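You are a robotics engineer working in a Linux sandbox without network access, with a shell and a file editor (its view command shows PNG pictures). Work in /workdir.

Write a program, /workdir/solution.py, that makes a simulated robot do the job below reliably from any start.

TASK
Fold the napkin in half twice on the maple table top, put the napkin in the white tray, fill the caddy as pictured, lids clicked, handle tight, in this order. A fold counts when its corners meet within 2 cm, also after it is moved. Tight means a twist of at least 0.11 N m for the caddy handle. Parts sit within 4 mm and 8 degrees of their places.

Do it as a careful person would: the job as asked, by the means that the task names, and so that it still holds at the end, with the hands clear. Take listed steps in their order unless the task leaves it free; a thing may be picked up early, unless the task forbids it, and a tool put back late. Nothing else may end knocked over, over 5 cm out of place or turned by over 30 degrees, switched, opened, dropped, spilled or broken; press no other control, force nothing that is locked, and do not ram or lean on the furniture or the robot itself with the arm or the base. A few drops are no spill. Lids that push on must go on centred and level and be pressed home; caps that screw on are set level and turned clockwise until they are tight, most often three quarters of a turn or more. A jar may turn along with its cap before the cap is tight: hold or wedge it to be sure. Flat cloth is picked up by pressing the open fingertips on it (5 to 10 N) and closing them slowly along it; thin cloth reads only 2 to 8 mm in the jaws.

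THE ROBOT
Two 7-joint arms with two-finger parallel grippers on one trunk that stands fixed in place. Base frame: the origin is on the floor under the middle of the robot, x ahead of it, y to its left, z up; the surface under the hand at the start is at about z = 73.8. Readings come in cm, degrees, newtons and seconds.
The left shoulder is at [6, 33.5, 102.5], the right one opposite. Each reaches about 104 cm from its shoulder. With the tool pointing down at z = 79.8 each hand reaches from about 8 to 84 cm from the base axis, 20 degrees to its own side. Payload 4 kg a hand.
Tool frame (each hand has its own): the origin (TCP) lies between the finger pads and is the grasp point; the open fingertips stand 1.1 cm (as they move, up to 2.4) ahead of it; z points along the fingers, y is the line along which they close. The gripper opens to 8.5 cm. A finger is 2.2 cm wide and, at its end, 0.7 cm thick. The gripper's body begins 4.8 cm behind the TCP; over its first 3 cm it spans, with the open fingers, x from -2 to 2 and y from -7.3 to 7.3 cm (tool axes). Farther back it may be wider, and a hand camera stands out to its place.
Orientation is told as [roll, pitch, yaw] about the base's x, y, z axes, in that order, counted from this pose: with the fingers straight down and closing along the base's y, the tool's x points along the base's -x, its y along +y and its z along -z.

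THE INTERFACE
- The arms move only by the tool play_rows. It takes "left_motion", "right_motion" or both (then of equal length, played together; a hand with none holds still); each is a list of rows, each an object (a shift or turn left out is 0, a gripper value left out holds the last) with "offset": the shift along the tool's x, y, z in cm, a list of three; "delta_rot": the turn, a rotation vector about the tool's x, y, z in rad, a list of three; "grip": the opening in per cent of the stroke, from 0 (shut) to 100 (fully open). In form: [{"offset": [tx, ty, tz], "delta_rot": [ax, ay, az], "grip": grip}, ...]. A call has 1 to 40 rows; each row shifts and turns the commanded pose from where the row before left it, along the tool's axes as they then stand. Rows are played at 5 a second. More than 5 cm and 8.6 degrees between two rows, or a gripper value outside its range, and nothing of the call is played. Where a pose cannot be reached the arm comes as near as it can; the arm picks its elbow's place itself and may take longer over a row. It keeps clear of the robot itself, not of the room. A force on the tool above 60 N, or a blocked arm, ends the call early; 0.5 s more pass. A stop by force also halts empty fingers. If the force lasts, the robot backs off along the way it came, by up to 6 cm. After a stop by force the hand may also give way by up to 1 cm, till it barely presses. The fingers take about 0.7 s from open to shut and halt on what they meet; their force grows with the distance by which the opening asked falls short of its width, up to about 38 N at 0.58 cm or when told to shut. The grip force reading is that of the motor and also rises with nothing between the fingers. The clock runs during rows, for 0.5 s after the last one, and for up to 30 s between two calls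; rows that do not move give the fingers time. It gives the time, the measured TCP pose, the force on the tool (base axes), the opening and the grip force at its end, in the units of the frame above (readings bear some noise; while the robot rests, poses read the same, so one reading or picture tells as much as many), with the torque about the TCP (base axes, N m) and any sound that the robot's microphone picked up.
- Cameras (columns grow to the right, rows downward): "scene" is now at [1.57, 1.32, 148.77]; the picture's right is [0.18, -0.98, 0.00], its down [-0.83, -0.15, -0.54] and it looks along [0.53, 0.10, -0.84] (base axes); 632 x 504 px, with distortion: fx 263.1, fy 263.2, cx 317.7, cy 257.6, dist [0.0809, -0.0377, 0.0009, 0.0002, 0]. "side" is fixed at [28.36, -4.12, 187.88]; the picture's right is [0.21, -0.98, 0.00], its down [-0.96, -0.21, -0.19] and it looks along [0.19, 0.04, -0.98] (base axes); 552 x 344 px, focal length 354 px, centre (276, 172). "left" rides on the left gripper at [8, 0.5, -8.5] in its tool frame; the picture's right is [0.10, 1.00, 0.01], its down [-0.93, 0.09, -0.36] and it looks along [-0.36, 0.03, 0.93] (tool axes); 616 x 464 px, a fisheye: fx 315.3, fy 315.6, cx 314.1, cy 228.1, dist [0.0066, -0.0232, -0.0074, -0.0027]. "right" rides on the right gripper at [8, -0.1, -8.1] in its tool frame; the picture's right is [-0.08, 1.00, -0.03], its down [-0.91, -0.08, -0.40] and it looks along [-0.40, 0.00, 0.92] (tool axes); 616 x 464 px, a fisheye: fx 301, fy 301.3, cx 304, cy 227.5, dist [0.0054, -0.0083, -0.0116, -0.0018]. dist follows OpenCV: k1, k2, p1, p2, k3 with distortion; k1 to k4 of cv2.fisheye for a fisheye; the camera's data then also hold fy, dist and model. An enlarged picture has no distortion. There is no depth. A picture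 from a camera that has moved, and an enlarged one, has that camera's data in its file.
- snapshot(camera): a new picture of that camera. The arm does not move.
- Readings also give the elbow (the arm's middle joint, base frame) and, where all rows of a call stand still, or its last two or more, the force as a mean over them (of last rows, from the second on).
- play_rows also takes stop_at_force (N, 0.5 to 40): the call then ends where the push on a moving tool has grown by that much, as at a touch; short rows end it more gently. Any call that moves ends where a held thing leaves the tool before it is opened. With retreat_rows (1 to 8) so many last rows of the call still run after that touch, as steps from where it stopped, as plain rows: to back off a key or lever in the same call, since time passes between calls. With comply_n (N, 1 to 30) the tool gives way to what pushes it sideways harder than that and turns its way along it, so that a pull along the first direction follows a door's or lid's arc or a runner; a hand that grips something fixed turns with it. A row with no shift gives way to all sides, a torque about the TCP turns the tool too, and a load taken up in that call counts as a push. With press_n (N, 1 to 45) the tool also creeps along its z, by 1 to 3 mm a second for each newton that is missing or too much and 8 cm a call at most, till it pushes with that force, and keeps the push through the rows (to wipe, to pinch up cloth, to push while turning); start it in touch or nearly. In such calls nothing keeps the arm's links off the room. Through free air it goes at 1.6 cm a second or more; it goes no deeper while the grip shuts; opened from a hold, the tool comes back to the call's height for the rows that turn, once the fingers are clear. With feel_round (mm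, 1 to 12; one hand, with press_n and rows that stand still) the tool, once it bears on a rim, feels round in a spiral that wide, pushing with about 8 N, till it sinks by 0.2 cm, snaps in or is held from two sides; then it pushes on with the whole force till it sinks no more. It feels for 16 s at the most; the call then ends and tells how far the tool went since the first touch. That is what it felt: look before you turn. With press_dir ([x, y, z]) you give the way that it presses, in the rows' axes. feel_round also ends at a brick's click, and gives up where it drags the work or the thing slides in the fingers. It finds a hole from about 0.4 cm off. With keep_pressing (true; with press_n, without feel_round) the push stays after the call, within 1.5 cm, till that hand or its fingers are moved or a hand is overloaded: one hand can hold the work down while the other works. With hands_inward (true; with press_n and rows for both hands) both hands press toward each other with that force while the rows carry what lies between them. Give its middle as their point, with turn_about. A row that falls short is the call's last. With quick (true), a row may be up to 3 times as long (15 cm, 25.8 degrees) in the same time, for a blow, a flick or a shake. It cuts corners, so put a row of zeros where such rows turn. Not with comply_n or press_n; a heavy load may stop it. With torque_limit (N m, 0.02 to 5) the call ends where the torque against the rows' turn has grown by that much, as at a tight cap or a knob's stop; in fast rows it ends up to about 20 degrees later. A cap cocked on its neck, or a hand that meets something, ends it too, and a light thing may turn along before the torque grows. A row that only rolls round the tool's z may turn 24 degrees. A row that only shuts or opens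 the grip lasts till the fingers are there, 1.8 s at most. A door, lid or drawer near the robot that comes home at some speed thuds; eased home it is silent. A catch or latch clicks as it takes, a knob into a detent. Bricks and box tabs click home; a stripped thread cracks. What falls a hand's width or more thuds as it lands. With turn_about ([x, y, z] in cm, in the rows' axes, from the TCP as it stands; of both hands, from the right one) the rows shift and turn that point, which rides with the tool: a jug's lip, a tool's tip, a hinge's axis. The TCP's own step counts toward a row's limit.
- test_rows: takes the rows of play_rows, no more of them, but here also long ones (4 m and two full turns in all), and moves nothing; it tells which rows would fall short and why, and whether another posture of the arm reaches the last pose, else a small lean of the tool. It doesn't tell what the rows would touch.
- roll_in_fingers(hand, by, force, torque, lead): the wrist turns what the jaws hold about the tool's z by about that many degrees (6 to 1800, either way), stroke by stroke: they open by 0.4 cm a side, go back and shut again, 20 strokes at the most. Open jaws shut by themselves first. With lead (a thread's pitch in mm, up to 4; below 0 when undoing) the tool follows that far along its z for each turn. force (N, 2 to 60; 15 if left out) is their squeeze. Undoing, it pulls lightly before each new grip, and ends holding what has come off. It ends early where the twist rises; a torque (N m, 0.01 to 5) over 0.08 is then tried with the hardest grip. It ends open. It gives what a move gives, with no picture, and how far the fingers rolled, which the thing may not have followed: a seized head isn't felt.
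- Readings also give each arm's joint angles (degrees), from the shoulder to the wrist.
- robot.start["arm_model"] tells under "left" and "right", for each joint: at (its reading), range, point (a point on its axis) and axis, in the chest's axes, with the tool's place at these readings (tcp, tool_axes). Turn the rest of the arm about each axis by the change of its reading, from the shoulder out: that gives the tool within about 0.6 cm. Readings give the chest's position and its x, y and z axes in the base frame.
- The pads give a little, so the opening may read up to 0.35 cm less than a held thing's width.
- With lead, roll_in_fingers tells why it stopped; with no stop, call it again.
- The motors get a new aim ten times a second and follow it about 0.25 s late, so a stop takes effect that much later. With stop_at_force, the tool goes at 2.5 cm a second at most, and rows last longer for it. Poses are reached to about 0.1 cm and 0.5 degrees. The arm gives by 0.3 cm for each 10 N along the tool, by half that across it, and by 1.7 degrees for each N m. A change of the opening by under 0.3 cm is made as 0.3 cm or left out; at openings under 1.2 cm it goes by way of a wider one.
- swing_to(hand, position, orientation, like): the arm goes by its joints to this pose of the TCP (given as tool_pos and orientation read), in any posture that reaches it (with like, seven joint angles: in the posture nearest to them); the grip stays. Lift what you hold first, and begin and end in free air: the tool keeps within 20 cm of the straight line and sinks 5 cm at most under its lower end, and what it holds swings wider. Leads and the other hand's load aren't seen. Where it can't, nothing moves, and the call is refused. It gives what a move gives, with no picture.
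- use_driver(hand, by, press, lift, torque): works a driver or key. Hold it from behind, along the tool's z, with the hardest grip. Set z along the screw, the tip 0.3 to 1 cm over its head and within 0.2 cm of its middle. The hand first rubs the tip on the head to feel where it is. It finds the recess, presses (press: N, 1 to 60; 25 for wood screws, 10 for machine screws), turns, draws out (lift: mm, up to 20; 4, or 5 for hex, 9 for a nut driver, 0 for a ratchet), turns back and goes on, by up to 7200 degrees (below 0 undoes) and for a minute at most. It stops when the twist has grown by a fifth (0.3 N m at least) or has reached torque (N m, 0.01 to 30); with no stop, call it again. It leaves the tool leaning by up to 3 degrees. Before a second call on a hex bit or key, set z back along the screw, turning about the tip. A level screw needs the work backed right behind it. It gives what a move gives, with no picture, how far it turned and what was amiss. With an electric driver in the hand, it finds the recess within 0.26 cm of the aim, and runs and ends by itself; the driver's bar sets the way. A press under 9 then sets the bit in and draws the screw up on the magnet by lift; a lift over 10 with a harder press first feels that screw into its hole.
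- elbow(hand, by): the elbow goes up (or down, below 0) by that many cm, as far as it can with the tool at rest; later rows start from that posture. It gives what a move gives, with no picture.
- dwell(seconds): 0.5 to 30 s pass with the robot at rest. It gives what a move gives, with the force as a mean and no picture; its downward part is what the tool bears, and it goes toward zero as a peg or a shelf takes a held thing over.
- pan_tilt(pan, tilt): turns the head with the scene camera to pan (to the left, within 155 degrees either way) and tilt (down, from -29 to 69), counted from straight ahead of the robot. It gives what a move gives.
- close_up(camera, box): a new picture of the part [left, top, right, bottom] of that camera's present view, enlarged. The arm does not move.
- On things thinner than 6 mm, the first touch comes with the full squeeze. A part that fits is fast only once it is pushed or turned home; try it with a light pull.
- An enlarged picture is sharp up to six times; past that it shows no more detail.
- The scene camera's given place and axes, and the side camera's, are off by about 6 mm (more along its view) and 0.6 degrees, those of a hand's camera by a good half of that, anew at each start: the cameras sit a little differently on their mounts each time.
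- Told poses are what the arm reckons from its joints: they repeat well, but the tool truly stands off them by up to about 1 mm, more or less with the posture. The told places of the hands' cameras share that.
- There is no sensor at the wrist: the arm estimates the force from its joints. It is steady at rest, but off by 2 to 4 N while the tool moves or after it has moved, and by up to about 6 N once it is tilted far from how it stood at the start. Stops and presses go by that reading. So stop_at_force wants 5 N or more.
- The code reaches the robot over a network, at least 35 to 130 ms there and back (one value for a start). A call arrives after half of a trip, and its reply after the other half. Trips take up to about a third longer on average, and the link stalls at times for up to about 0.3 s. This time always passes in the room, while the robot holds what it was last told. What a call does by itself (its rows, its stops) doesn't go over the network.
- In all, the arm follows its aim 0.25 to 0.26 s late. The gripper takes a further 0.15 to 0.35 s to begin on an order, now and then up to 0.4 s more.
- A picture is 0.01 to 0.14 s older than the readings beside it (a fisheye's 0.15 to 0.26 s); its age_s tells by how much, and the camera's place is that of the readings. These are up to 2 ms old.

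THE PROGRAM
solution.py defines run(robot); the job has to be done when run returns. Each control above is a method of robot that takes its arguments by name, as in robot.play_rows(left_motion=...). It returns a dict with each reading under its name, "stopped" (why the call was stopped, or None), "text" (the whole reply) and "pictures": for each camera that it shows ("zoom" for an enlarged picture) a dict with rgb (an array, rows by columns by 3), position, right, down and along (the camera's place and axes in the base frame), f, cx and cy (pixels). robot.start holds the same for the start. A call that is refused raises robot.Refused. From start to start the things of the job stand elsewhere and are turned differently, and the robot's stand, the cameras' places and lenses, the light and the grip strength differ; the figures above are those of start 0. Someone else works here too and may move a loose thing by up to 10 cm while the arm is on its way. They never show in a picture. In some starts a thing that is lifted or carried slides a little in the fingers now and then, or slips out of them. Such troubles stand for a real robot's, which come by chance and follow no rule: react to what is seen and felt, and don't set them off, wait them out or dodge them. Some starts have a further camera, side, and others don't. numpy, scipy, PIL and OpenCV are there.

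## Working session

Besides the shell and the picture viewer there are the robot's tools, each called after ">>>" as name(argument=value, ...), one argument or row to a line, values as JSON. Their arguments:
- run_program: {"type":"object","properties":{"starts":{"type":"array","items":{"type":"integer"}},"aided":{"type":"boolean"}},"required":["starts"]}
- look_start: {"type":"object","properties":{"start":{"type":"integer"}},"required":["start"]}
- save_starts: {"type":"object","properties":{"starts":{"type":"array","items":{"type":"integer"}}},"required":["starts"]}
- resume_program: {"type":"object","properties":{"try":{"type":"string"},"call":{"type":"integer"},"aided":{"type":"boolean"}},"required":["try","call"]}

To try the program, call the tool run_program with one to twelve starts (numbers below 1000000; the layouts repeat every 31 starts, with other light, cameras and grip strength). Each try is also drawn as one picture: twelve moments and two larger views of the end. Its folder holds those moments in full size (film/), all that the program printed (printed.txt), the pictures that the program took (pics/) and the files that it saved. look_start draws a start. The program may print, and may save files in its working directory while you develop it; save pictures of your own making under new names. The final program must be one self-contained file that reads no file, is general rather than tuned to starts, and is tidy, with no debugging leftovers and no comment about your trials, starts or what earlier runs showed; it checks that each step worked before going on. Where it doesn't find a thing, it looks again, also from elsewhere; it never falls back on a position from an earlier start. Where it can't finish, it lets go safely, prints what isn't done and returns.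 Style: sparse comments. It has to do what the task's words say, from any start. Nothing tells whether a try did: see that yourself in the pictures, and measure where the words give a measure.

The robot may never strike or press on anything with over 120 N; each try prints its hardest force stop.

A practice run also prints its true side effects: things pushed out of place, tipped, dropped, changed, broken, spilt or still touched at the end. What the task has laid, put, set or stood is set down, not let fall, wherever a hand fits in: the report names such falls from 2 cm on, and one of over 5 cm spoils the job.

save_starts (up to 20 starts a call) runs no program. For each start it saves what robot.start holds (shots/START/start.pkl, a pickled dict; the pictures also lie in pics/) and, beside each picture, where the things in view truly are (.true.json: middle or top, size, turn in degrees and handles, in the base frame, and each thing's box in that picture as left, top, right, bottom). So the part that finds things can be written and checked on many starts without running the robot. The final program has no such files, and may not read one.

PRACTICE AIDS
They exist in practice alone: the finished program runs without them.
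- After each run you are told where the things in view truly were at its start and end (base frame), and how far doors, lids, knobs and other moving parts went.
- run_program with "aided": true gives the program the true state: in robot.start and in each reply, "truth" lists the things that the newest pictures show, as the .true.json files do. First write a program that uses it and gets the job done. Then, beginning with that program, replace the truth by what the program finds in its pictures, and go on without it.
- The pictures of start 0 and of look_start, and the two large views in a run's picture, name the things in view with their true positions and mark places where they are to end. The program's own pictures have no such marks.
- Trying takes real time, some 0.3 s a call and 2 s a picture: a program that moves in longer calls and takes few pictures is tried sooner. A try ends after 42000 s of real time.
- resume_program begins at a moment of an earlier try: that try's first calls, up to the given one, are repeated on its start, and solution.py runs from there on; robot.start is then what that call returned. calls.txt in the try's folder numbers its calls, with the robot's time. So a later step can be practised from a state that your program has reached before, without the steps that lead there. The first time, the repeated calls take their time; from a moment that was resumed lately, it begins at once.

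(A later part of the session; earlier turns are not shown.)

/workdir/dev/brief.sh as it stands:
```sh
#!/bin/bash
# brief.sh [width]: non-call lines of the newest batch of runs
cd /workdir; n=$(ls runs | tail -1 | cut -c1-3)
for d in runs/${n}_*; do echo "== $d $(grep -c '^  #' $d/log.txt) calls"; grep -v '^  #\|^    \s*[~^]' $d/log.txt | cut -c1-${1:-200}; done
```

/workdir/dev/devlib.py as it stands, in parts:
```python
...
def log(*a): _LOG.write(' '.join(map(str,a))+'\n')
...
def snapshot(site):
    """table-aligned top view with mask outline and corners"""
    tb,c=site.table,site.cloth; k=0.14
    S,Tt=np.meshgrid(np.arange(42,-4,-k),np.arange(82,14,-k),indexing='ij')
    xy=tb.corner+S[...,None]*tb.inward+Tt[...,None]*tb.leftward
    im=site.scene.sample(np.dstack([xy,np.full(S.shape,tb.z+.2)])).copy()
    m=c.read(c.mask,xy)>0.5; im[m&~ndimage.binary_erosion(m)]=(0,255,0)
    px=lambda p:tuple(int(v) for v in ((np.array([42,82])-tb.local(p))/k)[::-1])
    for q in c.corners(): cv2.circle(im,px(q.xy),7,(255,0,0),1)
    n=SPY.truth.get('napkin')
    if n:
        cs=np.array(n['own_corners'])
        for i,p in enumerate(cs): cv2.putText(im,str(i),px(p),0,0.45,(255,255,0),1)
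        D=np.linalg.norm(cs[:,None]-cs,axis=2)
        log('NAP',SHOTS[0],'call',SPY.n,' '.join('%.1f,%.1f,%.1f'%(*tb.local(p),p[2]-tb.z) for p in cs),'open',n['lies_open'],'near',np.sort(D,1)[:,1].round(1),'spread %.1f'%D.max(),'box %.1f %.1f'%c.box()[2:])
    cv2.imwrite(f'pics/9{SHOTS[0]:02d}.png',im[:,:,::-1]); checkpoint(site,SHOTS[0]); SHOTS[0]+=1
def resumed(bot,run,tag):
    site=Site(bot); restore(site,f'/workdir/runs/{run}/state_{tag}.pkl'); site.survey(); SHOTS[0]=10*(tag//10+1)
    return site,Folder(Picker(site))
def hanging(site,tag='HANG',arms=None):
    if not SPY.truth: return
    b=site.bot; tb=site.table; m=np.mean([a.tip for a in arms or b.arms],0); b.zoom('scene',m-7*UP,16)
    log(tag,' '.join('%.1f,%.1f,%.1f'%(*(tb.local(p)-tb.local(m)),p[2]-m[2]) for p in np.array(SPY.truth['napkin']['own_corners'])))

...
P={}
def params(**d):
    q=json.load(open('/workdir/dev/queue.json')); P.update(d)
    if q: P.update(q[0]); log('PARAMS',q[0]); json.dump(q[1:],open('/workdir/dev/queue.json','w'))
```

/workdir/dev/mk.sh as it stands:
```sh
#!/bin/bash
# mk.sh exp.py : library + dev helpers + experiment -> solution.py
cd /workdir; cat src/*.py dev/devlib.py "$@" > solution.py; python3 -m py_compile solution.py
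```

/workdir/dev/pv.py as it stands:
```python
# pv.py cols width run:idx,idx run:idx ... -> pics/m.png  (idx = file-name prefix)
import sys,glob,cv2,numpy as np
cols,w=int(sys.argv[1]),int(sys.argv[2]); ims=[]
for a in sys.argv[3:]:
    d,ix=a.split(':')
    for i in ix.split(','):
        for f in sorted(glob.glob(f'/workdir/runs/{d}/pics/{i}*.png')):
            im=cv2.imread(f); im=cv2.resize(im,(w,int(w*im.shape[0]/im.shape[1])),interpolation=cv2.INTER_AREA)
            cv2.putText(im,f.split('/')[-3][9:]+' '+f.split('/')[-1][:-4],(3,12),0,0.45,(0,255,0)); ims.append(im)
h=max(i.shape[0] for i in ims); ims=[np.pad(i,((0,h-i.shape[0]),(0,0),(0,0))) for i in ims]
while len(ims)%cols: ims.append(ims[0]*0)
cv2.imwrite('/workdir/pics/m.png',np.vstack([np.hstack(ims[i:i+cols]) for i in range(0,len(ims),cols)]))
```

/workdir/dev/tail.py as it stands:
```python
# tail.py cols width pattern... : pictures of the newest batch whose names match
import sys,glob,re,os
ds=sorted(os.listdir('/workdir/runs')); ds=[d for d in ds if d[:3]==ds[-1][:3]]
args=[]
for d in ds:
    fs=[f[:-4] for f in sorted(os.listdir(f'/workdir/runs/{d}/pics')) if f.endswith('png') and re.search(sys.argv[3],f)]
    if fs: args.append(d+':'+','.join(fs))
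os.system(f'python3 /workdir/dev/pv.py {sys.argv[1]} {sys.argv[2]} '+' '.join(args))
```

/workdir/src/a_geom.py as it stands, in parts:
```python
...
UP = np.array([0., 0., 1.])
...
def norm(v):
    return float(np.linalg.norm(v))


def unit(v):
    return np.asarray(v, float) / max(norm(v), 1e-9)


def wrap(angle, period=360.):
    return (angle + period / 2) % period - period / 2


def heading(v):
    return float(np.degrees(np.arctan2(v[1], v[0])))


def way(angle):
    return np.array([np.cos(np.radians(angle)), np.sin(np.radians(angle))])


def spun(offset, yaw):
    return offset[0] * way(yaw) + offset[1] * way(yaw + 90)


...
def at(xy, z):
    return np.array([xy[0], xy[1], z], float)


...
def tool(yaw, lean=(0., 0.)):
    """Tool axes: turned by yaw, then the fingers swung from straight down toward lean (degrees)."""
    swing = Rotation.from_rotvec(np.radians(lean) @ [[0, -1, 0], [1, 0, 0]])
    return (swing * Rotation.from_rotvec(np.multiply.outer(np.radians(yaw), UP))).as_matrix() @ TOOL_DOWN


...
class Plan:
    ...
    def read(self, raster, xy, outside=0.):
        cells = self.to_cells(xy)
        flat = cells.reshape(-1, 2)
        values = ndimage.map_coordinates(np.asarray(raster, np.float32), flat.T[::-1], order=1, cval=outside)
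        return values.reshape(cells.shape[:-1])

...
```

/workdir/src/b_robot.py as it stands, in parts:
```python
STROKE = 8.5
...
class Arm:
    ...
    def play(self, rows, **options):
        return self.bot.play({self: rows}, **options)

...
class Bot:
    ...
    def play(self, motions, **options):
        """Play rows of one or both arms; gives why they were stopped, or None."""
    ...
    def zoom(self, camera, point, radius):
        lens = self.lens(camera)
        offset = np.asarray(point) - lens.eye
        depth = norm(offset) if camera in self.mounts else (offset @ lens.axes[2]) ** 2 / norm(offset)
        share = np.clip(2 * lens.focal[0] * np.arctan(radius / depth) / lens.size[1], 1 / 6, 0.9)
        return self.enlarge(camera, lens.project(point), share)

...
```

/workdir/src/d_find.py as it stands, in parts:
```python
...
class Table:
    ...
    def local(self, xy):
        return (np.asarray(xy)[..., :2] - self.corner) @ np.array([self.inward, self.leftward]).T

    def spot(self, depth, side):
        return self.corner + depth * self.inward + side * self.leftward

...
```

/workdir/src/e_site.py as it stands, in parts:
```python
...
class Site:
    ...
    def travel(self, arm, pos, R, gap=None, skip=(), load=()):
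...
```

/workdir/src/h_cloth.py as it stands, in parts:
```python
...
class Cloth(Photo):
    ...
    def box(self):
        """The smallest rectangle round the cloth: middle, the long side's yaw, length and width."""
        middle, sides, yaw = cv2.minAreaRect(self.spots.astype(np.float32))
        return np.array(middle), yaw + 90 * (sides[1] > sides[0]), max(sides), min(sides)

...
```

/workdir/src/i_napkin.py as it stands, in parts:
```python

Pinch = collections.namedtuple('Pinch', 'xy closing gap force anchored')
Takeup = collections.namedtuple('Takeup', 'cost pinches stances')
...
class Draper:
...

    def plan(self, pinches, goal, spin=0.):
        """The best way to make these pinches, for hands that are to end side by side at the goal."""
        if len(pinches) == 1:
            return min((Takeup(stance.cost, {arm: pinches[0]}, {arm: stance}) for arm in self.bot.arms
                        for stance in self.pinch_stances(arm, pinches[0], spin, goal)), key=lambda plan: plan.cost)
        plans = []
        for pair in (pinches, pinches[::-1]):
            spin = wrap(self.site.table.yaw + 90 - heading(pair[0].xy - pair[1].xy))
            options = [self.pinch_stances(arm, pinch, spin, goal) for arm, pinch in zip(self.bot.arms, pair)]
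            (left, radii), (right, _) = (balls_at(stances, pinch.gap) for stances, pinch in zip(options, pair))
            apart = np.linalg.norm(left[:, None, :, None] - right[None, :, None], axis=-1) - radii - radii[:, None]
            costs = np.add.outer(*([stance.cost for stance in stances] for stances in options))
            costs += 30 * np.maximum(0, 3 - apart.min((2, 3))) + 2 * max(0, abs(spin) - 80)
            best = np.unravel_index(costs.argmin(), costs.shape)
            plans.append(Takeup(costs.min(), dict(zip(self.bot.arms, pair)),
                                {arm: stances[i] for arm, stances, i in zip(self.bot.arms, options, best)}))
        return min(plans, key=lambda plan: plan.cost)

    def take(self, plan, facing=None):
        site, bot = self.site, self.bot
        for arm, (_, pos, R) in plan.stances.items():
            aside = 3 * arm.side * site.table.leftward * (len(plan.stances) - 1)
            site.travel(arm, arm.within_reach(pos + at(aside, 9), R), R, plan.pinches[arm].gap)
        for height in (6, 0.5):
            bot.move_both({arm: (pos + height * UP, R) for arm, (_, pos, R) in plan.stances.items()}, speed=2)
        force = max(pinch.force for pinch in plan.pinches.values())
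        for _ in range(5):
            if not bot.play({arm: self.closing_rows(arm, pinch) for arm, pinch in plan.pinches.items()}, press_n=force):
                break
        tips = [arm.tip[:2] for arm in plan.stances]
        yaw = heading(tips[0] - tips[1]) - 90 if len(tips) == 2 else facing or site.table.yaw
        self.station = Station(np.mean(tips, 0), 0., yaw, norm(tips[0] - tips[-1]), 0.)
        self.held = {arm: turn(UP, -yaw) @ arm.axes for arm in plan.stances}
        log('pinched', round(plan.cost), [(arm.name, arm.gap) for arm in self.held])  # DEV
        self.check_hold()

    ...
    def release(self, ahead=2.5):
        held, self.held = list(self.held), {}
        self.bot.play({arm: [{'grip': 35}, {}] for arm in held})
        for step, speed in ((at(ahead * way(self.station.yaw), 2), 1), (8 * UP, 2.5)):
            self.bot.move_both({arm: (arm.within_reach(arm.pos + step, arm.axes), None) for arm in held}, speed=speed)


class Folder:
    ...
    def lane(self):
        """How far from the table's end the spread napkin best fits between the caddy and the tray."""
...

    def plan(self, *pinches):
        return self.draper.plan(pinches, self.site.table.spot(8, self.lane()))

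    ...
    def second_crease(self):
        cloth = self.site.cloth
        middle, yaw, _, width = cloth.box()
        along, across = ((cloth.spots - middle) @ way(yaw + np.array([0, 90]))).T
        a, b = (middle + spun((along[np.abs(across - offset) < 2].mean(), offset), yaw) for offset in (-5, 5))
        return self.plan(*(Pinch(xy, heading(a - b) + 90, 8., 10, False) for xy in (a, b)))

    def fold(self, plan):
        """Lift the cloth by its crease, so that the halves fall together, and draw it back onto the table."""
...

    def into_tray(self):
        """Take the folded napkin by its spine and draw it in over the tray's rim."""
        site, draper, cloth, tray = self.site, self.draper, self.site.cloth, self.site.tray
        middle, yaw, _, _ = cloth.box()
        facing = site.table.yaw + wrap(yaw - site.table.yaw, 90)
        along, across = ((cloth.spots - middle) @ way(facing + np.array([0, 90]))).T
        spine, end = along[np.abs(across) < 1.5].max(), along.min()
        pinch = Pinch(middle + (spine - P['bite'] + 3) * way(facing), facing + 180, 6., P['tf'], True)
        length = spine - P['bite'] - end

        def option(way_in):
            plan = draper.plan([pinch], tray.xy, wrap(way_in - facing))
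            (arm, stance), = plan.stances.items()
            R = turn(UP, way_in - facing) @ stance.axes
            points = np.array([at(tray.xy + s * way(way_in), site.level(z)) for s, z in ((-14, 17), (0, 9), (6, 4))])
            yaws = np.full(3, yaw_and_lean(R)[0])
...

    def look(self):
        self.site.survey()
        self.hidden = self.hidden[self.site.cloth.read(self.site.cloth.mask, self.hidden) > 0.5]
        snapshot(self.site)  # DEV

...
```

>>> resume_program(
  try="035_start0",
  call=230,
  aided=true,
)

```text
start 0: the program ran to its end; ended at 445 s after 20 calls; force stops 0; side effects: none; picture: runs/037_start0/film.png
truly, at the start (base frame, cm): napkin middle [58.8, 9.7, 75.5], its own corners [[51.7, 19.1, 73.9], [52.2, 12.8, 74.0], [70.7, -1.1, 73.8], [52.4, 11.7, 75.3]], 29% lying open; maple table top top [65.0, 47.8, 73.8], turned -85.0 degrees; tray top [54.9, 37.4, 74.2], turned -43.0 degrees; sprinkle caddy middle [66.1, -14.7, 75.6], turned 87.0 degrees; pink sprinkle shaker middle [48.4, -32.0, 76.8], turned -78.0 degrees; blue sprinkle shaker middle [49.6, 0.3, 76.8], turned 144.0 degrees; yellow sprinkle shaker middle [64.6, -24.9, 76.8], turned 72.0 degrees; purple sprinkle shaker middle [41.8, -23.1, 76.8], turned -140.0 degrees; pink shaker lid middle [55.4, -6.7, 74.5], turned -41.0 degrees; blue shaker lid middle [52.1, -25.4, 74.5], turned -132.0 degrees; yellow shaker lid middle [50.4, -17.3, 74.5], turned -33.0 degrees; purple shaker lid middle [74.0, -31.8, 74.5], turned -22.0 degrees; caddy handle middle [42.2, -31.2, 75.2], turned -63.0 degrees; white tray middle [54.9, 37.4, 74.8], turned -43.0 degrees
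truly, at the end (base frame, cm): napkin middle [47.7, 4.8, 74.0], its own corners [[41.5, -4.2, 74.0], [41.4, -3.0, 73.8], [39.7, -3.0, 73.8], [41.1, -4.1, 74.0]], 27% lying open; maple table top top [65.0, 47.8, 73.8], turned -85.0 degrees; tray top [54.9, 37.4, 74.2], turned -43.0 degrees; sprinkle caddy middle [66.1, -14.7, 75.6], turned 87.0 degrees; pink sprinkle shaker middle [48.4, -32.0, 76.8], turned -78.0 degrees; blue sprinkle shaker middle [58.5, -29.9, 76.8], turned 114.0 degrees; yellow sprinkle shaker middle [64.6, -24.9, 76.8], turned 72.0 degrees; purple sprinkle shaker middle [41.8, -23.1, 76.8], turned -140.0 degrees; pink shaker lid middle [43.3, -16.3, 74.5], turned -31.0 degrees; blue shaker lid middle [52.1, -25.4, 74.5], turned -132.0 degrees; yellow shaker lid middle [50.4, -17.3, 74.5], turned -33.0 degrees; purple shaker lid middle [74.0, -31.8, 74.5], turned -22.0 degrees; caddy handle middle [42.2, -31.2, 75.2], turned -63.0 degrees; white tray middle [54.9, 37.4, 74.8], turned -43.0 degrees; caddy leaflet middle [88.1, -0.4, 87.0], turned -77.0 degrees
truly, parts that move: pink pretzel box left front ear turns from 90 (shut) to 0 (open) degrees: -0 at the start, -0 to -0 on the way, -0 at the end
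```

```bash
cd /workdir && dev/brief.sh 220; ls runs/037_start0/pics | grep png | tail -5; python3 dev/tail.py 2 480 '^(24[2-9]|25|01[2-9]).*zoom'
```

```text
== runs/037_start0 20 calls
pinched 2 [('left', 0.0)]
280_zoom.png
282_zoom.png
288_zoom.png
289_zoom.png
291_zoom.pngTraceback (most recent call last):
  File "/workdir/dev/pv.py", line 10, in <module>
    h=max(i.shape[0] for i in ims); ims=[np.pad(i,((0,h-i.shape[0]),(0,0),(0,0))) for i in ims]
ValueError: max() iterable argument is empty
```

View /workdir/pics/m.png

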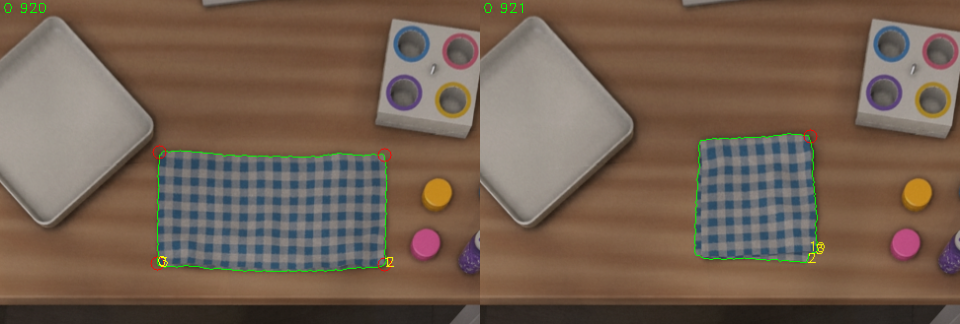

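```bash
cd /workdir && python3 dev/pv.py 2 480 037_start0:282,288,289,291
```

```text
(no output)
```

View /workdir/pics/m.png

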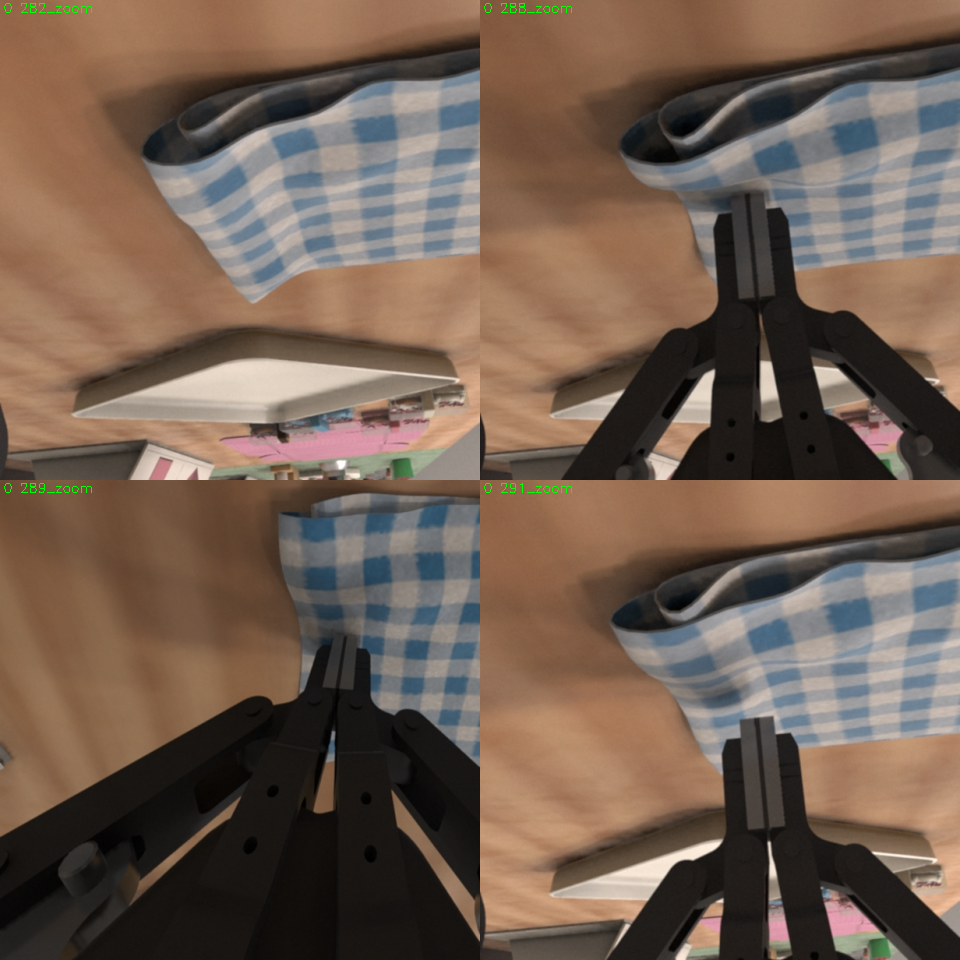

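```bash
cd /workdir && python3 - <<'E'
p='src/i_napkin.py'; s=open(p).read()
s=s.replace("Pinch(middle + (spine - P['bite'] + 3) * way(facing), facing + 180, 6., P['tf'], True)","Pinch(middle + (spine - P['bite']) * way(facing), facing + 90, P['tg'], P['tf'], False)")
open(p,'w').write(s)
E
cat > dev/last.py <<'E'
# last.py cols width n [runs back]: montage of pictures saved by keep() and snapshot() in the newest runs
import sys,os
ds=sorted(os.listdir('/workdir/runs'))[-int(sys.argv[3]):]
os.system(f'python3 /workdir/dev/pv.py {sys.argv[1]} {sys.argv[2]} '+' '.join(d+':'+(sys.argv[4] if len(sys.argv)>4 else 'k,9') for d in ds))
E
cat >> dev/devlib.py <<'E'
KEPT=[0]
def keep(view,flip=False):
    cv2.imwrite(f'pics/k{KEPT[0]:02d}.png',view.rgb[::-1,::-1,::-1] if flip else view.rgb[:,:,::-1]); KEPT[0]+=1
E
sed -i "s/b.zoom('scene',m-7\*UP,16)/keep(b.zoom('scene',m-7*UP,16))/" dev/devlib.py
sed -i "s#pics/{i}\*.png')#pics/{i}*.png' if i!='9' else f'/workdir/runs/{d}/pics/9??.png')#" dev/pv.py
cat > dev/t5.py <<'E'
@guarded
def run(bot):
    params(bite=1.5,tf=9,tg=5)
    site,F=resumed(bot,'035_start0',21)
    L,R=bot.arms
    carry=F.draper.carry
    def c(*a,**k):
        carry(*a,**k); keep(bot.zoom('right',L.tip-3*UP,14))
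    F.draper.carry=c
    site.travel(R,np.array([45,-16,88.]),tool(-100,(10,55)),8.5)
    F.into_tray()
E
dev/mk.sh dev/t5.py
```

```text
(no output)
```

>>> resume_program(
  try="035_start0",
  call=230,
  aided=true,
)

```text
start 0: the program ran to its end; ended at 479 s after 37 calls; force stops 0; side effects: none; picture: runs/038_start0/film.png
truly, at the start (base frame, cm): napkin middle [58.8, 9.7, 75.5], its own corners [[51.7, 19.1, 73.9], [52.2, 12.8, 74.0], [70.7, -1.1, 73.8], [52.4, 11.7, 75.3]], 29% lying open; maple table top top [65.0, 47.8, 73.8], turned -85.0 degrees; tray top [54.9, 37.4, 74.2], turned -43.0 degrees; sprinkle caddy middle [66.1, -14.7, 75.6], turned 87.0 degrees; pink sprinkle shaker middle [48.4, -32.0, 76.8], turned -78.0 degrees; blue sprinkle shaker middle [49.6, 0.3, 76.8], turned 144.0 degrees; yellow sprinkle shaker middle [64.6, -24.9, 76.8], turned 72.0 degrees; purple sprinkle shaker middle [41.8, -23.1, 76.8], turned -140.0 degrees; pink shaker lid middle [55.4, -6.7, 74.5], turned -41.0 degrees; blue shaker lid middle [52.1, -25.4, 74.5], turned -132.0 degrees; yellow shaker lid middle [50.4, -17.3, 74.5], turned -33.0 degrees; purple shaker lid middle [74.0, -31.8, 74.5], turned -22.0 degrees; caddy handle middle [42.2, -31.2, 75.2], turned -63.0 degrees; white tray middle [54.9, 37.4, 74.8], turned -43.0 degrees
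truly, at the end (base frame, cm): napkin middle [54.5, 37.8, 75.3], its own corners [[47.4, 34.6, 74.3], [49.8, 39.3, 74.2], [45.1, 42.4, 75.9], [45.5, 41.9, 75.7]], 21% lying open; maple table top top [65.0, 47.8, 73.8], turned -85.0 degrees; tray top [54.9, 37.4, 74.2], turned -43.0 degrees; sprinkle caddy middle [66.1, -14.7, 75.6], turned 87.0 degrees; pink sprinkle shaker middle [48.4, -32.0, 76.8], turned -78.0 degrees; blue sprinkle shaker middle [58.5, -29.9, 76.8], turned 114.0 degrees; yellow sprinkle shaker middle [64.6, -24.9, 76.8], turned 72.0 degrees; purple sprinkle shaker middle [41.8, -23.1, 76.8], turned -140.0 degrees; pink shaker lid middle [43.3, -16.3, 74.5], turned -31.0 degrees; blue shaker lid middle [52.1, -25.4, 74.5], turned -132.0 degrees; yellow shaker lid middle [50.4, -17.3, 74.5], turned -33.0 degrees; purple shaker lid middle [74.0, -31.8, 74.5], turned -22.0 degrees; caddy handle middle [42.2, -31.2, 75.2], turned -63.0 degrees; white pack middle [39.8, 54.5, 74.8], turned -83.0 degrees; pink pack middle [41.4, 66.6, 74.8], turned -83.0 degrees; pink pretzel box left front ear middle [37.6, 80.3, 73.9], turned to -0.0 degrees (shut 90.0, open 0.0)
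truly, parts that move: pink pretzel box left front ear turns from 90 (shut) to 0 (open) degrees: -0 at the start, -0 to -0 on the way, -0 at the end
```

```bash
cd /workdir && dev/brief.sh 220; python3 dev/last.py 3 360 1
```

```text
== runs/038_start0 37 calls
pinched 1 [('left', 0.81)]
HANG -7.6,-3.2,-10.3 -2.2,0.0,-16.6 -5.4,2.0,-16.8 -5.8,1.7,-15.8
NAP 30 call 267 15.7,72.3,0.5 18.5,76.8,0.4 14.1,80.3,2.1 14.5,79.8,1.9 open 0.21 near [5.3 5.2 0.7 0.7] spread 8.3 box 18.4 14.3
```

View /workdir/pics/m.png

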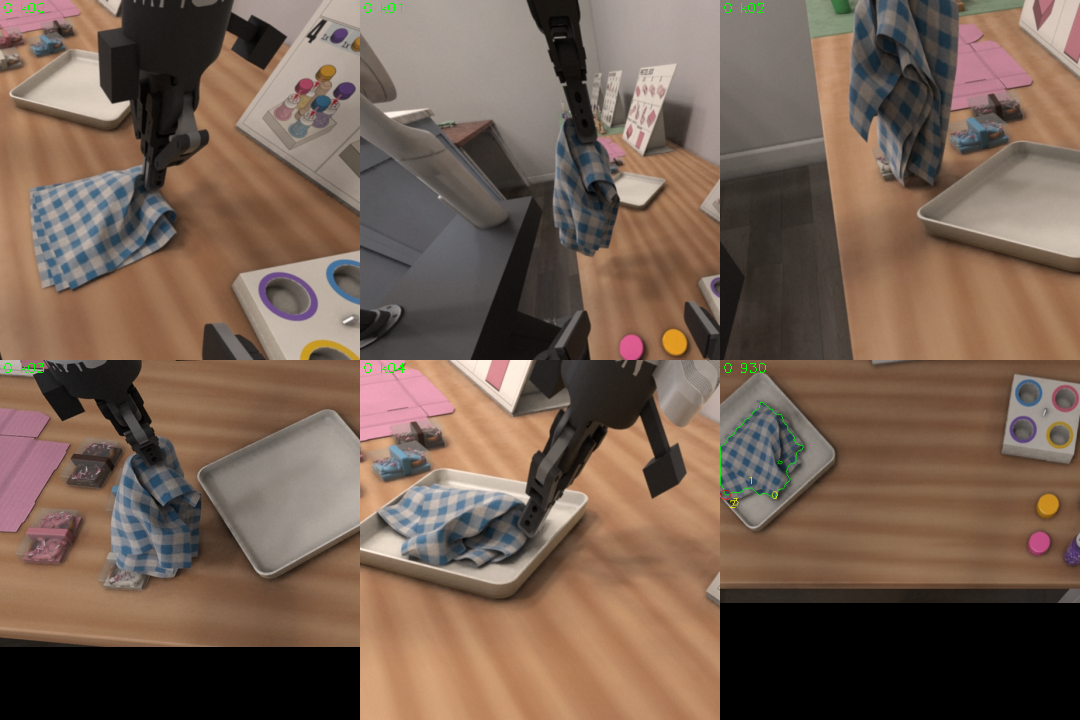

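```bash
cd /workdir && python3 - <<'E'
p='src/i_napkin.py'; s=open(p).read()
a=s.index('    def into_tray'); b=s.index('    def look(self)')
s=s[:a]+'''    def tow_track(self, start, middle):
        """The hand's places, with the trailing napkin's headings, that leave the napkin square in the tray."""
        site, tray, tracks = self.site, self.site.tray, []
        for way_in, aside, run_up in itertools.product(tray.yaw + np.arange(45, 360, 90), (-20, -10, 0, 10, 20), (8, 14, 20)):
            via, end = tray.xy - run_up * way(way_in + aside), tray.xy + norm(start - middle) * way(way_in)
            tail, track = start - TRAIL * unit(start - middle), []
            for xy in np.vstack([np.linspace(start, via, 12)[1:], np.linspace(via, end, 12)[1:]]):
                tail = xy - TRAIL * unit(xy - tail)
                track.append((xy, heading(xy - tail)))
            middles = np.array([at(xy - norm(start - middle) * way(yaw), site.table.z) for xy, yaw in track])
            room = min(site.room(middles, 0., ['napkin', 'tray']).min(), site.table.local(middles)[:, 0].min())
            turns = np.abs(wrap(np.diff([heading(start - middle), heading(via - start), heading(end - via)])))
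            tracks.append((3 * abs(wrap(track[-1][1] - way_in)) + np.sum(turns ** 2) / 150 + 8 * max(0, 12 - room), track))
        return min(tracks, key=lambda track: track[0])[1]

    def into_tray(self):
        """Take the folded napkin by its closed corner and tow it over the rim into the tray."""
        site, draper, cloth = self.site, self.draper, self.site.cloth
        middle, yaw, _, _ = cloth.box()
        facing = site.table.yaw + wrap(yaw - site.table.yaw, 90) + 45
        point = cloth.spots[np.argmax(cloth.spots @ way(facing))]
        hold = point - P['bite'] * way(facing)
        track = self.tow_track(hold, middle)
        log('track', [(*site.table.local(xy).round().tolist(), round(yaw - site.table.yaw)) for xy, yaw in track[::3]], site.tray.yaw - site.table.yaw)  # DEV
        pinch = Pinch(hold + P['tg'] / 2 * way(facing), facing + 180, P['tg'], P['tf'], True)
        draper.take(draper.plan([pinch], site.tray.xy, wrap(track[-1][1] - facing)), facing)
        draper.carry(dict(height=2.5, pitch=-15), speed=1)
        for part in (track[:8], track[8:12], track[12:16], track[16:-2]):
            draper.carry(*(dict(xy=xy, yaw=yaw, height=P['th'], pitch=-30) for xy, yaw in part), speed=1.5)
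        draper.carry(dict(xy=track[-1][0], yaw=track[-1][1], height=1.5, pitch=-20), speed=1)
        draper.release(1.5)
        self.look()

'''+s[b:]
s=s.replace("Pinch = coll","TRAIL = 10.\n\nPinch = coll",1)
open(p,'w').write(s)
p='dev/devlib.py'; s=open(p).read()
s=s.replace("np.arange(82,14,-k)","np.arange(90,20,-k)").replace("np.array([42,82])","np.array([42,90])")
open(p,'w').write(s)
E
sed -i 's/params(.*/params(bite=6,tf=9,tg=4.5,th=5)/' dev/t5.py; dev/mk.sh dev/t5.py
```

```text
(no output)
```

>>> resume_program(
  try="035_start0",
  call=230,
  aided=true,
)

```text
start 0: the program ran to its end; ended at 468 s after 40 calls; force stops 0; side effects: none; picture: runs/039_start0/film.png
truly, at the start (base frame, cm): napkin middle [58.8, 9.7, 75.5], its own corners [[51.7, 19.1, 73.9], [52.2, 12.8, 74.0], [70.7, -1.1, 73.8], [52.4, 11.7, 75.3]], 29% lying open; maple table top top [65.0, 47.8, 73.8], turned -85.0 degrees; tray top [54.9, 37.4, 74.2], turned -43.0 degrees; sprinkle caddy middle [66.1, -14.7, 75.6], turned 87.0 degrees; pink sprinkle shaker middle [48.4, -32.0, 76.8], turned -78.0 degrees; blue sprinkle shaker middle [49.6, 0.3, 76.8], turned 144.0 degrees; yellow sprinkle shaker middle [64.6, -24.9, 76.8], turned 72.0 degrees; purple sprinkle shaker middle [41.8, -23.1, 76.8], turned -140.0 degrees; pink shaker lid middle [55.4, -6.7, 74.5], turned -41.0 degrees; blue shaker lid middle [52.1, -25.4, 74.5], turned -132.0 degrees; yellow shaker lid middle [50.4, -17.3, 74.5], turned -33.0 degrees; purple shaker lid middle [74.0, -31.8, 74.5], turned -22.0 degrees; caddy handle middle [42.2, -31.2, 75.2], turned -63.0 degrees; white tray middle [54.9, 37.4, 74.8], turned -43.0 degrees
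truly, at the end (base frame, cm): napkin middle [55.8, 34.3, 74.7], its own corners [[58.3, 25.8, 76.2], [57.6, 24.0, 76.6], [56.6, 22.8, 76.3], [57.1, 24.2, 76.4]], 26% lying open; maple table top top [65.0, 47.8, 73.8], turned -85.0 degrees; tray top [54.9, 37.4, 74.2], turned -43.0 degrees; sprinkle caddy middle [66.1, -14.7, 75.6], turned 87.0 degrees; pink sprinkle shaker middle [48.4, -32.0, 76.8], turned -78.0 degrees; blue sprinkle shaker middle [58.5, -29.9, 76.8], turned 114.0 degrees; yellow sprinkle shaker middle [64.6, -24.9, 76.8], turned 72.0 degrees; purple sprinkle shaker middle [41.8, -23.1, 76.8], turned -140.0 degrees; pink shaker lid middle [43.3, -16.3, 74.5], turned -31.0 degrees; blue shaker lid middle [52.1, -25.4, 74.5], turned -132.0 degrees; yellow shaker lid middle [50.4, -17.3, 74.5], turned -33.0 degrees; purple shaker lid middle [74.0, -31.8, 74.5], turned -22.0 degrees; caddy handle middle [42.2, -31.2, 75.2], turned -63.0 degrees; white pack middle [39.8, 54.5, 74.8], turned -83.0 degrees; pink pack middle [41.4, 66.6, 74.8], turned -83.0 degrees; blue pack middle [50.0, 59.4, 74.8], turned -77.0 degrees
truly, parts that move: pink pretzel box left front ear turns from 90 (shut) to 0 (open) degrees: -0 at the start, -0 to -0 on the way, -0 at the end
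```

```bash
cd /workdir && dev/brief.sh 260; python3 dev/last.py 4 330 1
```

```text
== runs/039_start0 40 calls
track [(18.0, 48.0, 51), (20.0, 54.0, 59), (22.0, 59.0, 64), (24.0, 65.0, 67), (24.0, 69.0, 73), (24.0, 72.0, 78), (24.0, 76.0, 83), (24.0, 80.0, 86)] 42.039291266748826
pinched 0 [('left', 0.23)]
NAP 30 call 270 25.8,62.6,2.4 24.9,60.8,2.8 23.8,59.7,2.5 24.4,61.1,2.6 open 0.26 near [2.  0.6 1.5 0.6] spread 3.4 box 17.0 16.1
```

View /workdir/pics/m.png

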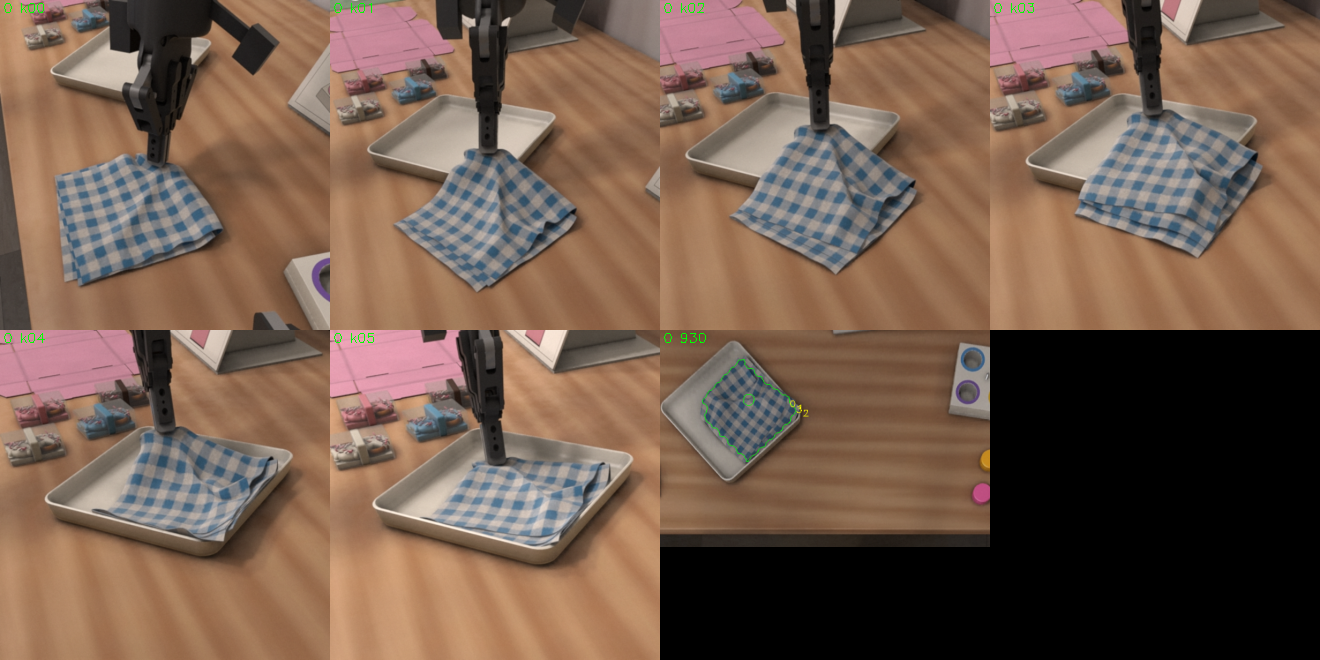

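```bash
cd /workdir && python3 - <<'E'
p='src/i_napkin.py'; s=open(p).read()
s=s.replace("""        for _ in range(5):
            if not bot.play({arm: self.closing_rows""","""        if force > 12 and max(pinch.gap for pinch in plan.pinches.values()) > 6.6:
            bot.play({arm: [{}] + [{'grip': 100 * g / STROKE, 'offset': [0.01 * (-1) ** i, 0, 0]} for i, g in enumerate((7.2, 6.4))] for arm in plan.pinches}, press_n=10)
        for _ in range(5):
            if not bot.play({arm: self.closing_rows""")
s=s.replace("for offset in (-5, 5))","for offset in (-P['off'], P['off']))").replace("heading(a - b) + 90, 8., 10, False)","heading(a - b) + 90, P['g2'], P['f2'], False)")
s=s.replace("""        hold = point - P['bite'] * way(facing)
        track = self.tow_track(hold, middle)
""","""        if P['tm'] == 'perp':
            pinch = Pinch(point - P['bite'] * way(facing), facing + 90, P['tg'], P['tf'], False)
        else:
            pinch = Pinch(point - spun((1.3, P['bite']), facing - 45), facing + 45, P['tg'], P['tf'], False)
        track = self.tow_track(pinch.xy, middle, facing)
""")
s=s.replace("""        pinch = Pinch(hold + P['tg'] / 2 * way(facing), facing + 180, P['tg'], P['tf'], True)
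""","")
s=s.replace("def tow_track(self, start, middle):","def tow_track(self, start, middle, facing):")
s=s.replace("""        for way_in, aside, run_up in itertools.product(tray.yaw + np.arange(45, 360, 90),""","""        askew = wrap(heading(start - middle) - facing)
        for way_in, aside, run_up in itertools.product(tray.yaw + askew + np.arange(45, 360, 90),""")
s=s.replace("""        return min(tracks, key=lambda track: track[0])[1]
""","""        return [(xy, yaw - askew) for xy, yaw in min(tracks, key=lambda track: track[0])[1]]
""")
s=s.replace("tray.xy + norm(start - middle) * way(way_in)","tray.xy + (norm(start - middle) + 0.7) * way(way_in)")
s=s.replace("""        log('track', [(*site.table.local(xy).round().tolist(), round(yaw - site.table.yaw)) for xy, yaw in track[::3]], site.tray.yaw - site.table.yaw)  # DEV
""","")
s=s.replace("""        for part in (track[:8], track[8:12], track[12:16], track[16:-2]):
            draper.carry(*(dict(xy=xy, yaw=yaw, height=P['th'], pitch=-30) for xy, yaw in part), speed=1.5)
""","""        draper.carry(*(dict(xy=xy, yaw=yaw, height=P['th'], pitch=-30) for xy, yaw in track[:-2]), speed=1.5)
""")
open(p,'w').write(s)
E
cat > dev/t5.py <<'E'
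@guarded
def run(bot):
    params(tm='perp',bite=3.2,tf=9,tg=5,th=5,off=5.5,g2=8,f2=18)
    site,F=resumed(bot,'035_start0',20)
    F.fold(F.second_crease())
    F.into_tray()
E
dev/mk.sh dev/t5.py; echo '[{"off":6}, {"g2":6.4,"off":6.5,"f2":20,"tm":"spine","bite":4}]' > dev/queue.json
cat > dev/br.sh <<'E'
#!/bin/bash
# br.sh n [width]: non-call lines of the n newest runs
cd /workdir; for d in $(ls runs | tail -$1); do echo "== $d"; grep -v '^  #\|^    \s*[~^]\|^  File\|^Traceback\|^    [a-zA-Z]' runs/$d/log.txt | cut -c1-${2:-200}; done
E
chmod +x dev/br.sh
```

```text
(no output)
```

>>> resume_program(
  try="035_start0",
  call=206,
  aided=true,
)

```text
start 0: the program ran to its end; ended at 465 s after 56 calls; force stops 0; side effects: none; picture: runs/040_start0/film.png
truly, at the start (base frame, cm): napkin middle [58.8, 9.7, 75.5], its own corners [[51.7, 19.1, 73.9], [52.2, 12.8, 74.0], [70.7, -1.1, 73.8], [52.4, 11.7, 75.3]], 29% lying open; maple table top top [65.0, 47.8, 73.8], turned -85.0 degrees; tray top [54.9, 37.4, 74.2], turned -43.0 degrees; sprinkle caddy middle [66.1, -14.7, 75.6], turned 87.0 degrees; pink sprinkle shaker middle [48.4, -32.0, 76.8], turned -78.0 degrees; blue sprinkle shaker middle [49.6, 0.3, 76.8], turned 144.0 degrees; yellow sprinkle shaker middle [64.6, -24.9, 76.8], turned 72.0 degrees; purple sprinkle shaker middle [41.8, -23.1, 76.8], turned -140.0 degrees; pink shaker lid middle [55.4, -6.7, 74.5], turned -41.0 degrees; blue shaker lid middle [52.1, -25.4, 74.5], turned -132.0 degrees; yellow shaker lid middle [50.4, -17.3, 74.5], turned -33.0 degrees; purple shaker lid middle [74.0, -31.8, 74.5], turned -22.0 degrees; caddy handle middle [42.2, -31.2, 75.2], turned -63.0 degrees; white tray middle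 [54.9, 37.4, 74.8], turned -43.0 degrees
truly, at the end (base frame, cm): napkin middle [53.7, 40.1, 74.6], its own corners [[44.1, 41.1, 75.9], [44.9, 42.0, 76.1], [43.6, 39.8, 76.6], [43.6, 40.5, 76.1]], 25% lying open; maple table top top [65.0, 47.8, 73.8], turned -85.0 degrees; tray top [54.9, 37.4, 74.2], turned -43.0 degrees; sprinkle caddy middle [66.1, -14.7, 75.6], turned 87.0 degrees; pink sprinkle shaker middle [48.4, -32.0, 76.8], turned -78.0 degrees; blue sprinkle shaker middle [58.5, -29.9, 76.8], turned 114.0 degrees; yellow sprinkle shaker middle [64.6, -24.9, 76.8], turned 72.0 degrees; purple sprinkle shaker middle [41.8, -23.1, 76.8], turned -140.0 degrees; pink shaker lid middle [43.3, -16.3, 74.5], turned -31.0 degrees; blue shaker lid middle [52.1, -25.4, 74.5], turned -132.0 degrees; yellow shaker lid middle [50.4, -17.3, 74.5], turned -33.0 degrees; purple shaker lid middle [74.0, -31.8, 74.5], turned -22.0 degrees; caddy handle middle [42.2, -31.2, 75.2], turned -63.0 degrees; white pack middle [39.8, 54.5, 74.8], turned -83.0 degrees; pink pack middle [41.4, 66.6, 74.8], turned -83.0 degrees; blue pack middle [50.0, 59.4, 74.8], turned -77.0 degrees
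```

>>> resume_program(
  try="035_start0",
  call=206,
  aided=true,
)

```text
start 0: the program ran to its end; ended at 466 s after 57 calls; force stops 0; side effects: none; picture: runs/041_start0/film.png
truly, at the start (base frame, cm): napkin middle [58.8, 9.7, 75.5], its own corners [[51.7, 19.1, 73.9], [52.2, 12.8, 74.0], [70.7, -1.1, 73.8], [52.4, 11.7, 75.3]], 29% lying open; maple table top top [65.0, 47.8, 73.8], turned -85.0 degrees; tray top [54.9, 37.4, 74.2], turned -43.0 degrees; sprinkle caddy middle [66.1, -14.7, 75.6], turned 87.0 degrees; pink sprinkle shaker middle [48.4, -32.0, 76.8], turned -78.0 degrees; blue sprinkle shaker middle [49.6, 0.3, 76.8], turned 144.0 degrees; yellow sprinkle shaker middle [64.6, -24.9, 76.8], turned 72.0 degrees; purple sprinkle shaker middle [41.8, -23.1, 76.8], turned -140.0 degrees; pink shaker lid middle [55.4, -6.7, 74.5], turned -41.0 degrees; blue shaker lid middle [52.1, -25.4, 74.5], turned -132.0 degrees; yellow shaker lid middle [50.4, -17.3, 74.5], turned -33.0 degrees; purple shaker lid middle [74.0, -31.8, 74.5], turned -22.0 degrees; caddy handle middle [42.2, -31.2, 75.2], turned -63.0 degrees; white tray middle [54.9, 37.4, 74.8], turned -43.0 degrees
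truly, at the end (base frame, cm): napkin middle [54.8, 38.6, 74.7], its own corners [[44.6, 36.5, 74.2], [44.5, 38.9, 74.4], [43.9, 36.2, 75.1], [44.3, 35.1, 74.2]], 27% lying open; maple table top top [65.0, 47.8, 73.8], turned -85.0 degrees; tray top [54.9, 37.4, 74.2], turned -43.0 degrees; sprinkle caddy middle [66.1, -14.7, 75.6], turned 87.0 degrees; pink sprinkle shaker middle [48.4, -32.0, 76.8], turned -78.0 degrees; blue sprinkle shaker middle [58.5, -29.9, 76.8], turned 114.0 degrees; yellow sprinkle shaker middle [64.6, -24.9, 76.8], turned 72.0 degrees; purple sprinkle shaker middle [41.8, -23.1, 76.8], turned -140.0 degrees; pink shaker lid middle [43.3, -16.3, 74.5], turned -31.0 degrees; blue shaker lid middle [52.1, -25.4, 74.5], turned -132.0 degrees; yellow shaker lid middle [50.4, -17.3, 74.5], turned -33.0 degrees; purple shaker lid middle [74.0, -31.8, 74.5], turned -22.0 degrees; caddy handle middle [42.2, -31.2, 75.2], turned -63.0 degrees; white pack middle [39.8, 54.5, 74.8], turned -83.0 degrees; pink pack middle [41.4, 66.6, 74.8], turned -83.0 degrees; blue pack middle [50.0, 59.4, 74.8], turned -77.0 degrees
```

```bash
cd /workdir; dev/br.sh 2; python3 dev/last.py 3 400 2
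```

```text
== 040_start0
PARAMS {'off': 6}
pinched 44 [('left', 0.29), ('right', 0.64)]
carried [(0.9, 1), (1.4, 1)]
stretched 10.9 -> 11.0 pull 2.7 1
HANG 0.6,8.8,-12.8 -1.6,8.0,-12.6 -1.6,8.5,-13.1 -0.8,8.5,-13.4
NAP 30 call 242 6.2,51.8,0.0 5.7,51.3,0.9 5.4,51.8,0.8 5.9,51.7,0.1 open 0.25 near [0.3 0.6 0.6 0.3] spread 1.1 box 17.8 16.5
pinched 0 [('right', 0.2)]
carried [(0.7, 0)]
NAP 31 call 262 13.0,79.1,2.1 13.9,79.9,2.3 12.4,77.8,2.8 12.4,78.5,2.3 open 0.25 near [0.8 1.2 0.9 0.8] spread 2.6 box 16.9 14.8
== 041_start0
PARAMS {'g2': 6.4, 'off': 6.5, 'f2': 20, 'tm': 'spine', 'bite': 4}
pinched 41 [('left', 0.64), ('right', 0.55)]
carried [(1.1, 1), (1.8, 1)]
stretched 11.9 -> 12.7 pull 0.7 3
HANG 0.7,7.8,-13.3 -0.6,7.7,-13.3 -0.6,7.3,-14.6 0.5,7.3,-14.4
NAP 30 call 242 6.1,51.7,0.0 5.8,51.4,0.9 4.7,51.3,0.8 4.9,51.0,0.0 open 0.26 near [1.  1.  0.9 0.9] spread 1.6 box 17.8 16.6
pinched 1 [('left', 0.49)]
NAP 31 call 263 13.1,74.5,0.4 13.2,76.9,0.6 12.4,74.2,1.3 12.7,73.1,0.4 open 0.27 near [1.2 2.4 1.2 1.4] spread 3.8 box 17.8 17.4
```

View /workdir/pics/m.png

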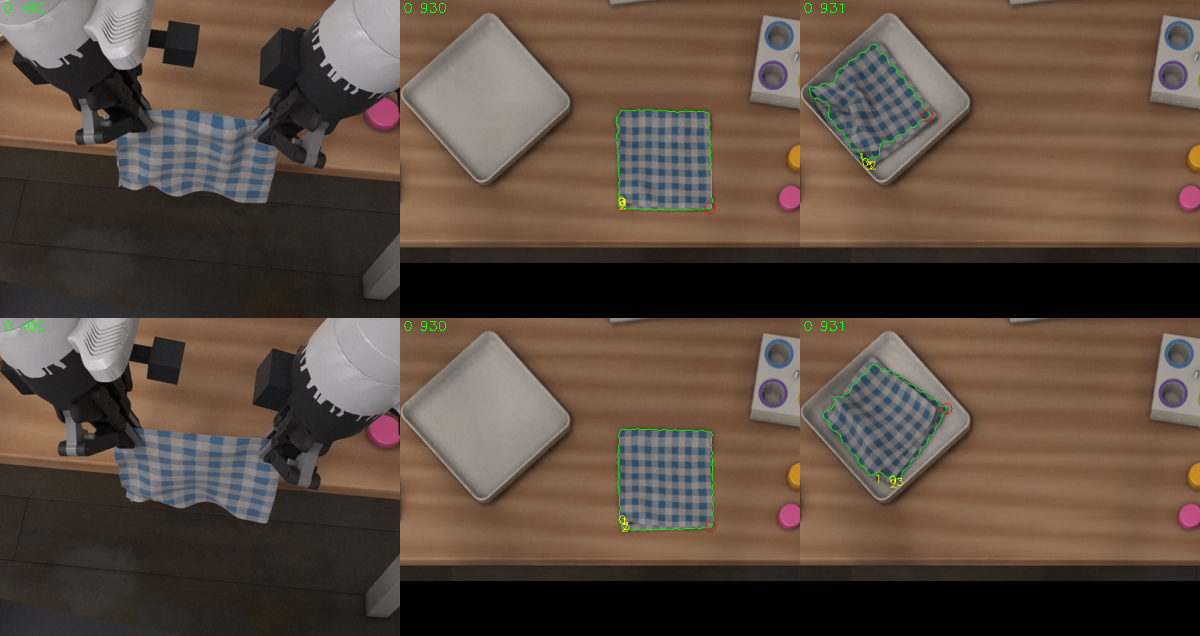

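```bash
cd /workdir && python3 - <<'E'
p='src/i_napkin.py'; s=open(p).read()
s=s.replace("def plan(self, pinches, goal, spin=0.):","def plan(self, pinches, goal, spin=0., in_order=False):")
s=s.replace("for pair in (pinches, pinches[::-1]):","for pair in [pinches] if in_order else [pinches, pinches[::-1]]:")
s=s.replace("""        middle, yaw, _, width = cloth.box()
""","""        middle, yaw, _, width = cloth.box()
        yaw = self.site.table.yaw + 90 + wrap(yaw - self.site.table.yaw - 90, 180)
""")
s=s.replace("return self.plan(*(Pinch(xy, heading(a - b) + 90, P['g2'], P['f2'], False) for xy in (a, b)))","return self.plan(*(Pinch(xy, heading(a - b) + 90, P['g2'], P['f2'], False) for xy in (a, b)), in_order=True)")
s=s.replace("""    def plan(self, *pinches):
        return self.draper.plan(pinches, self.site.table.spot(8, self.lane()))""","""    def plan(self, *pinches, **options):
        return self.draper.plan(pinches, self.site.table.spot(8, self.lane()), **options)""")
open(p,'w').write(s)
E
dev/mk.sh dev/t5.py; echo '[{"off":6}, {"off":6.5,"f2":20,"tm":"spine","bite":3.6}]' > dev/queue.json
```

```text
(no output)
```

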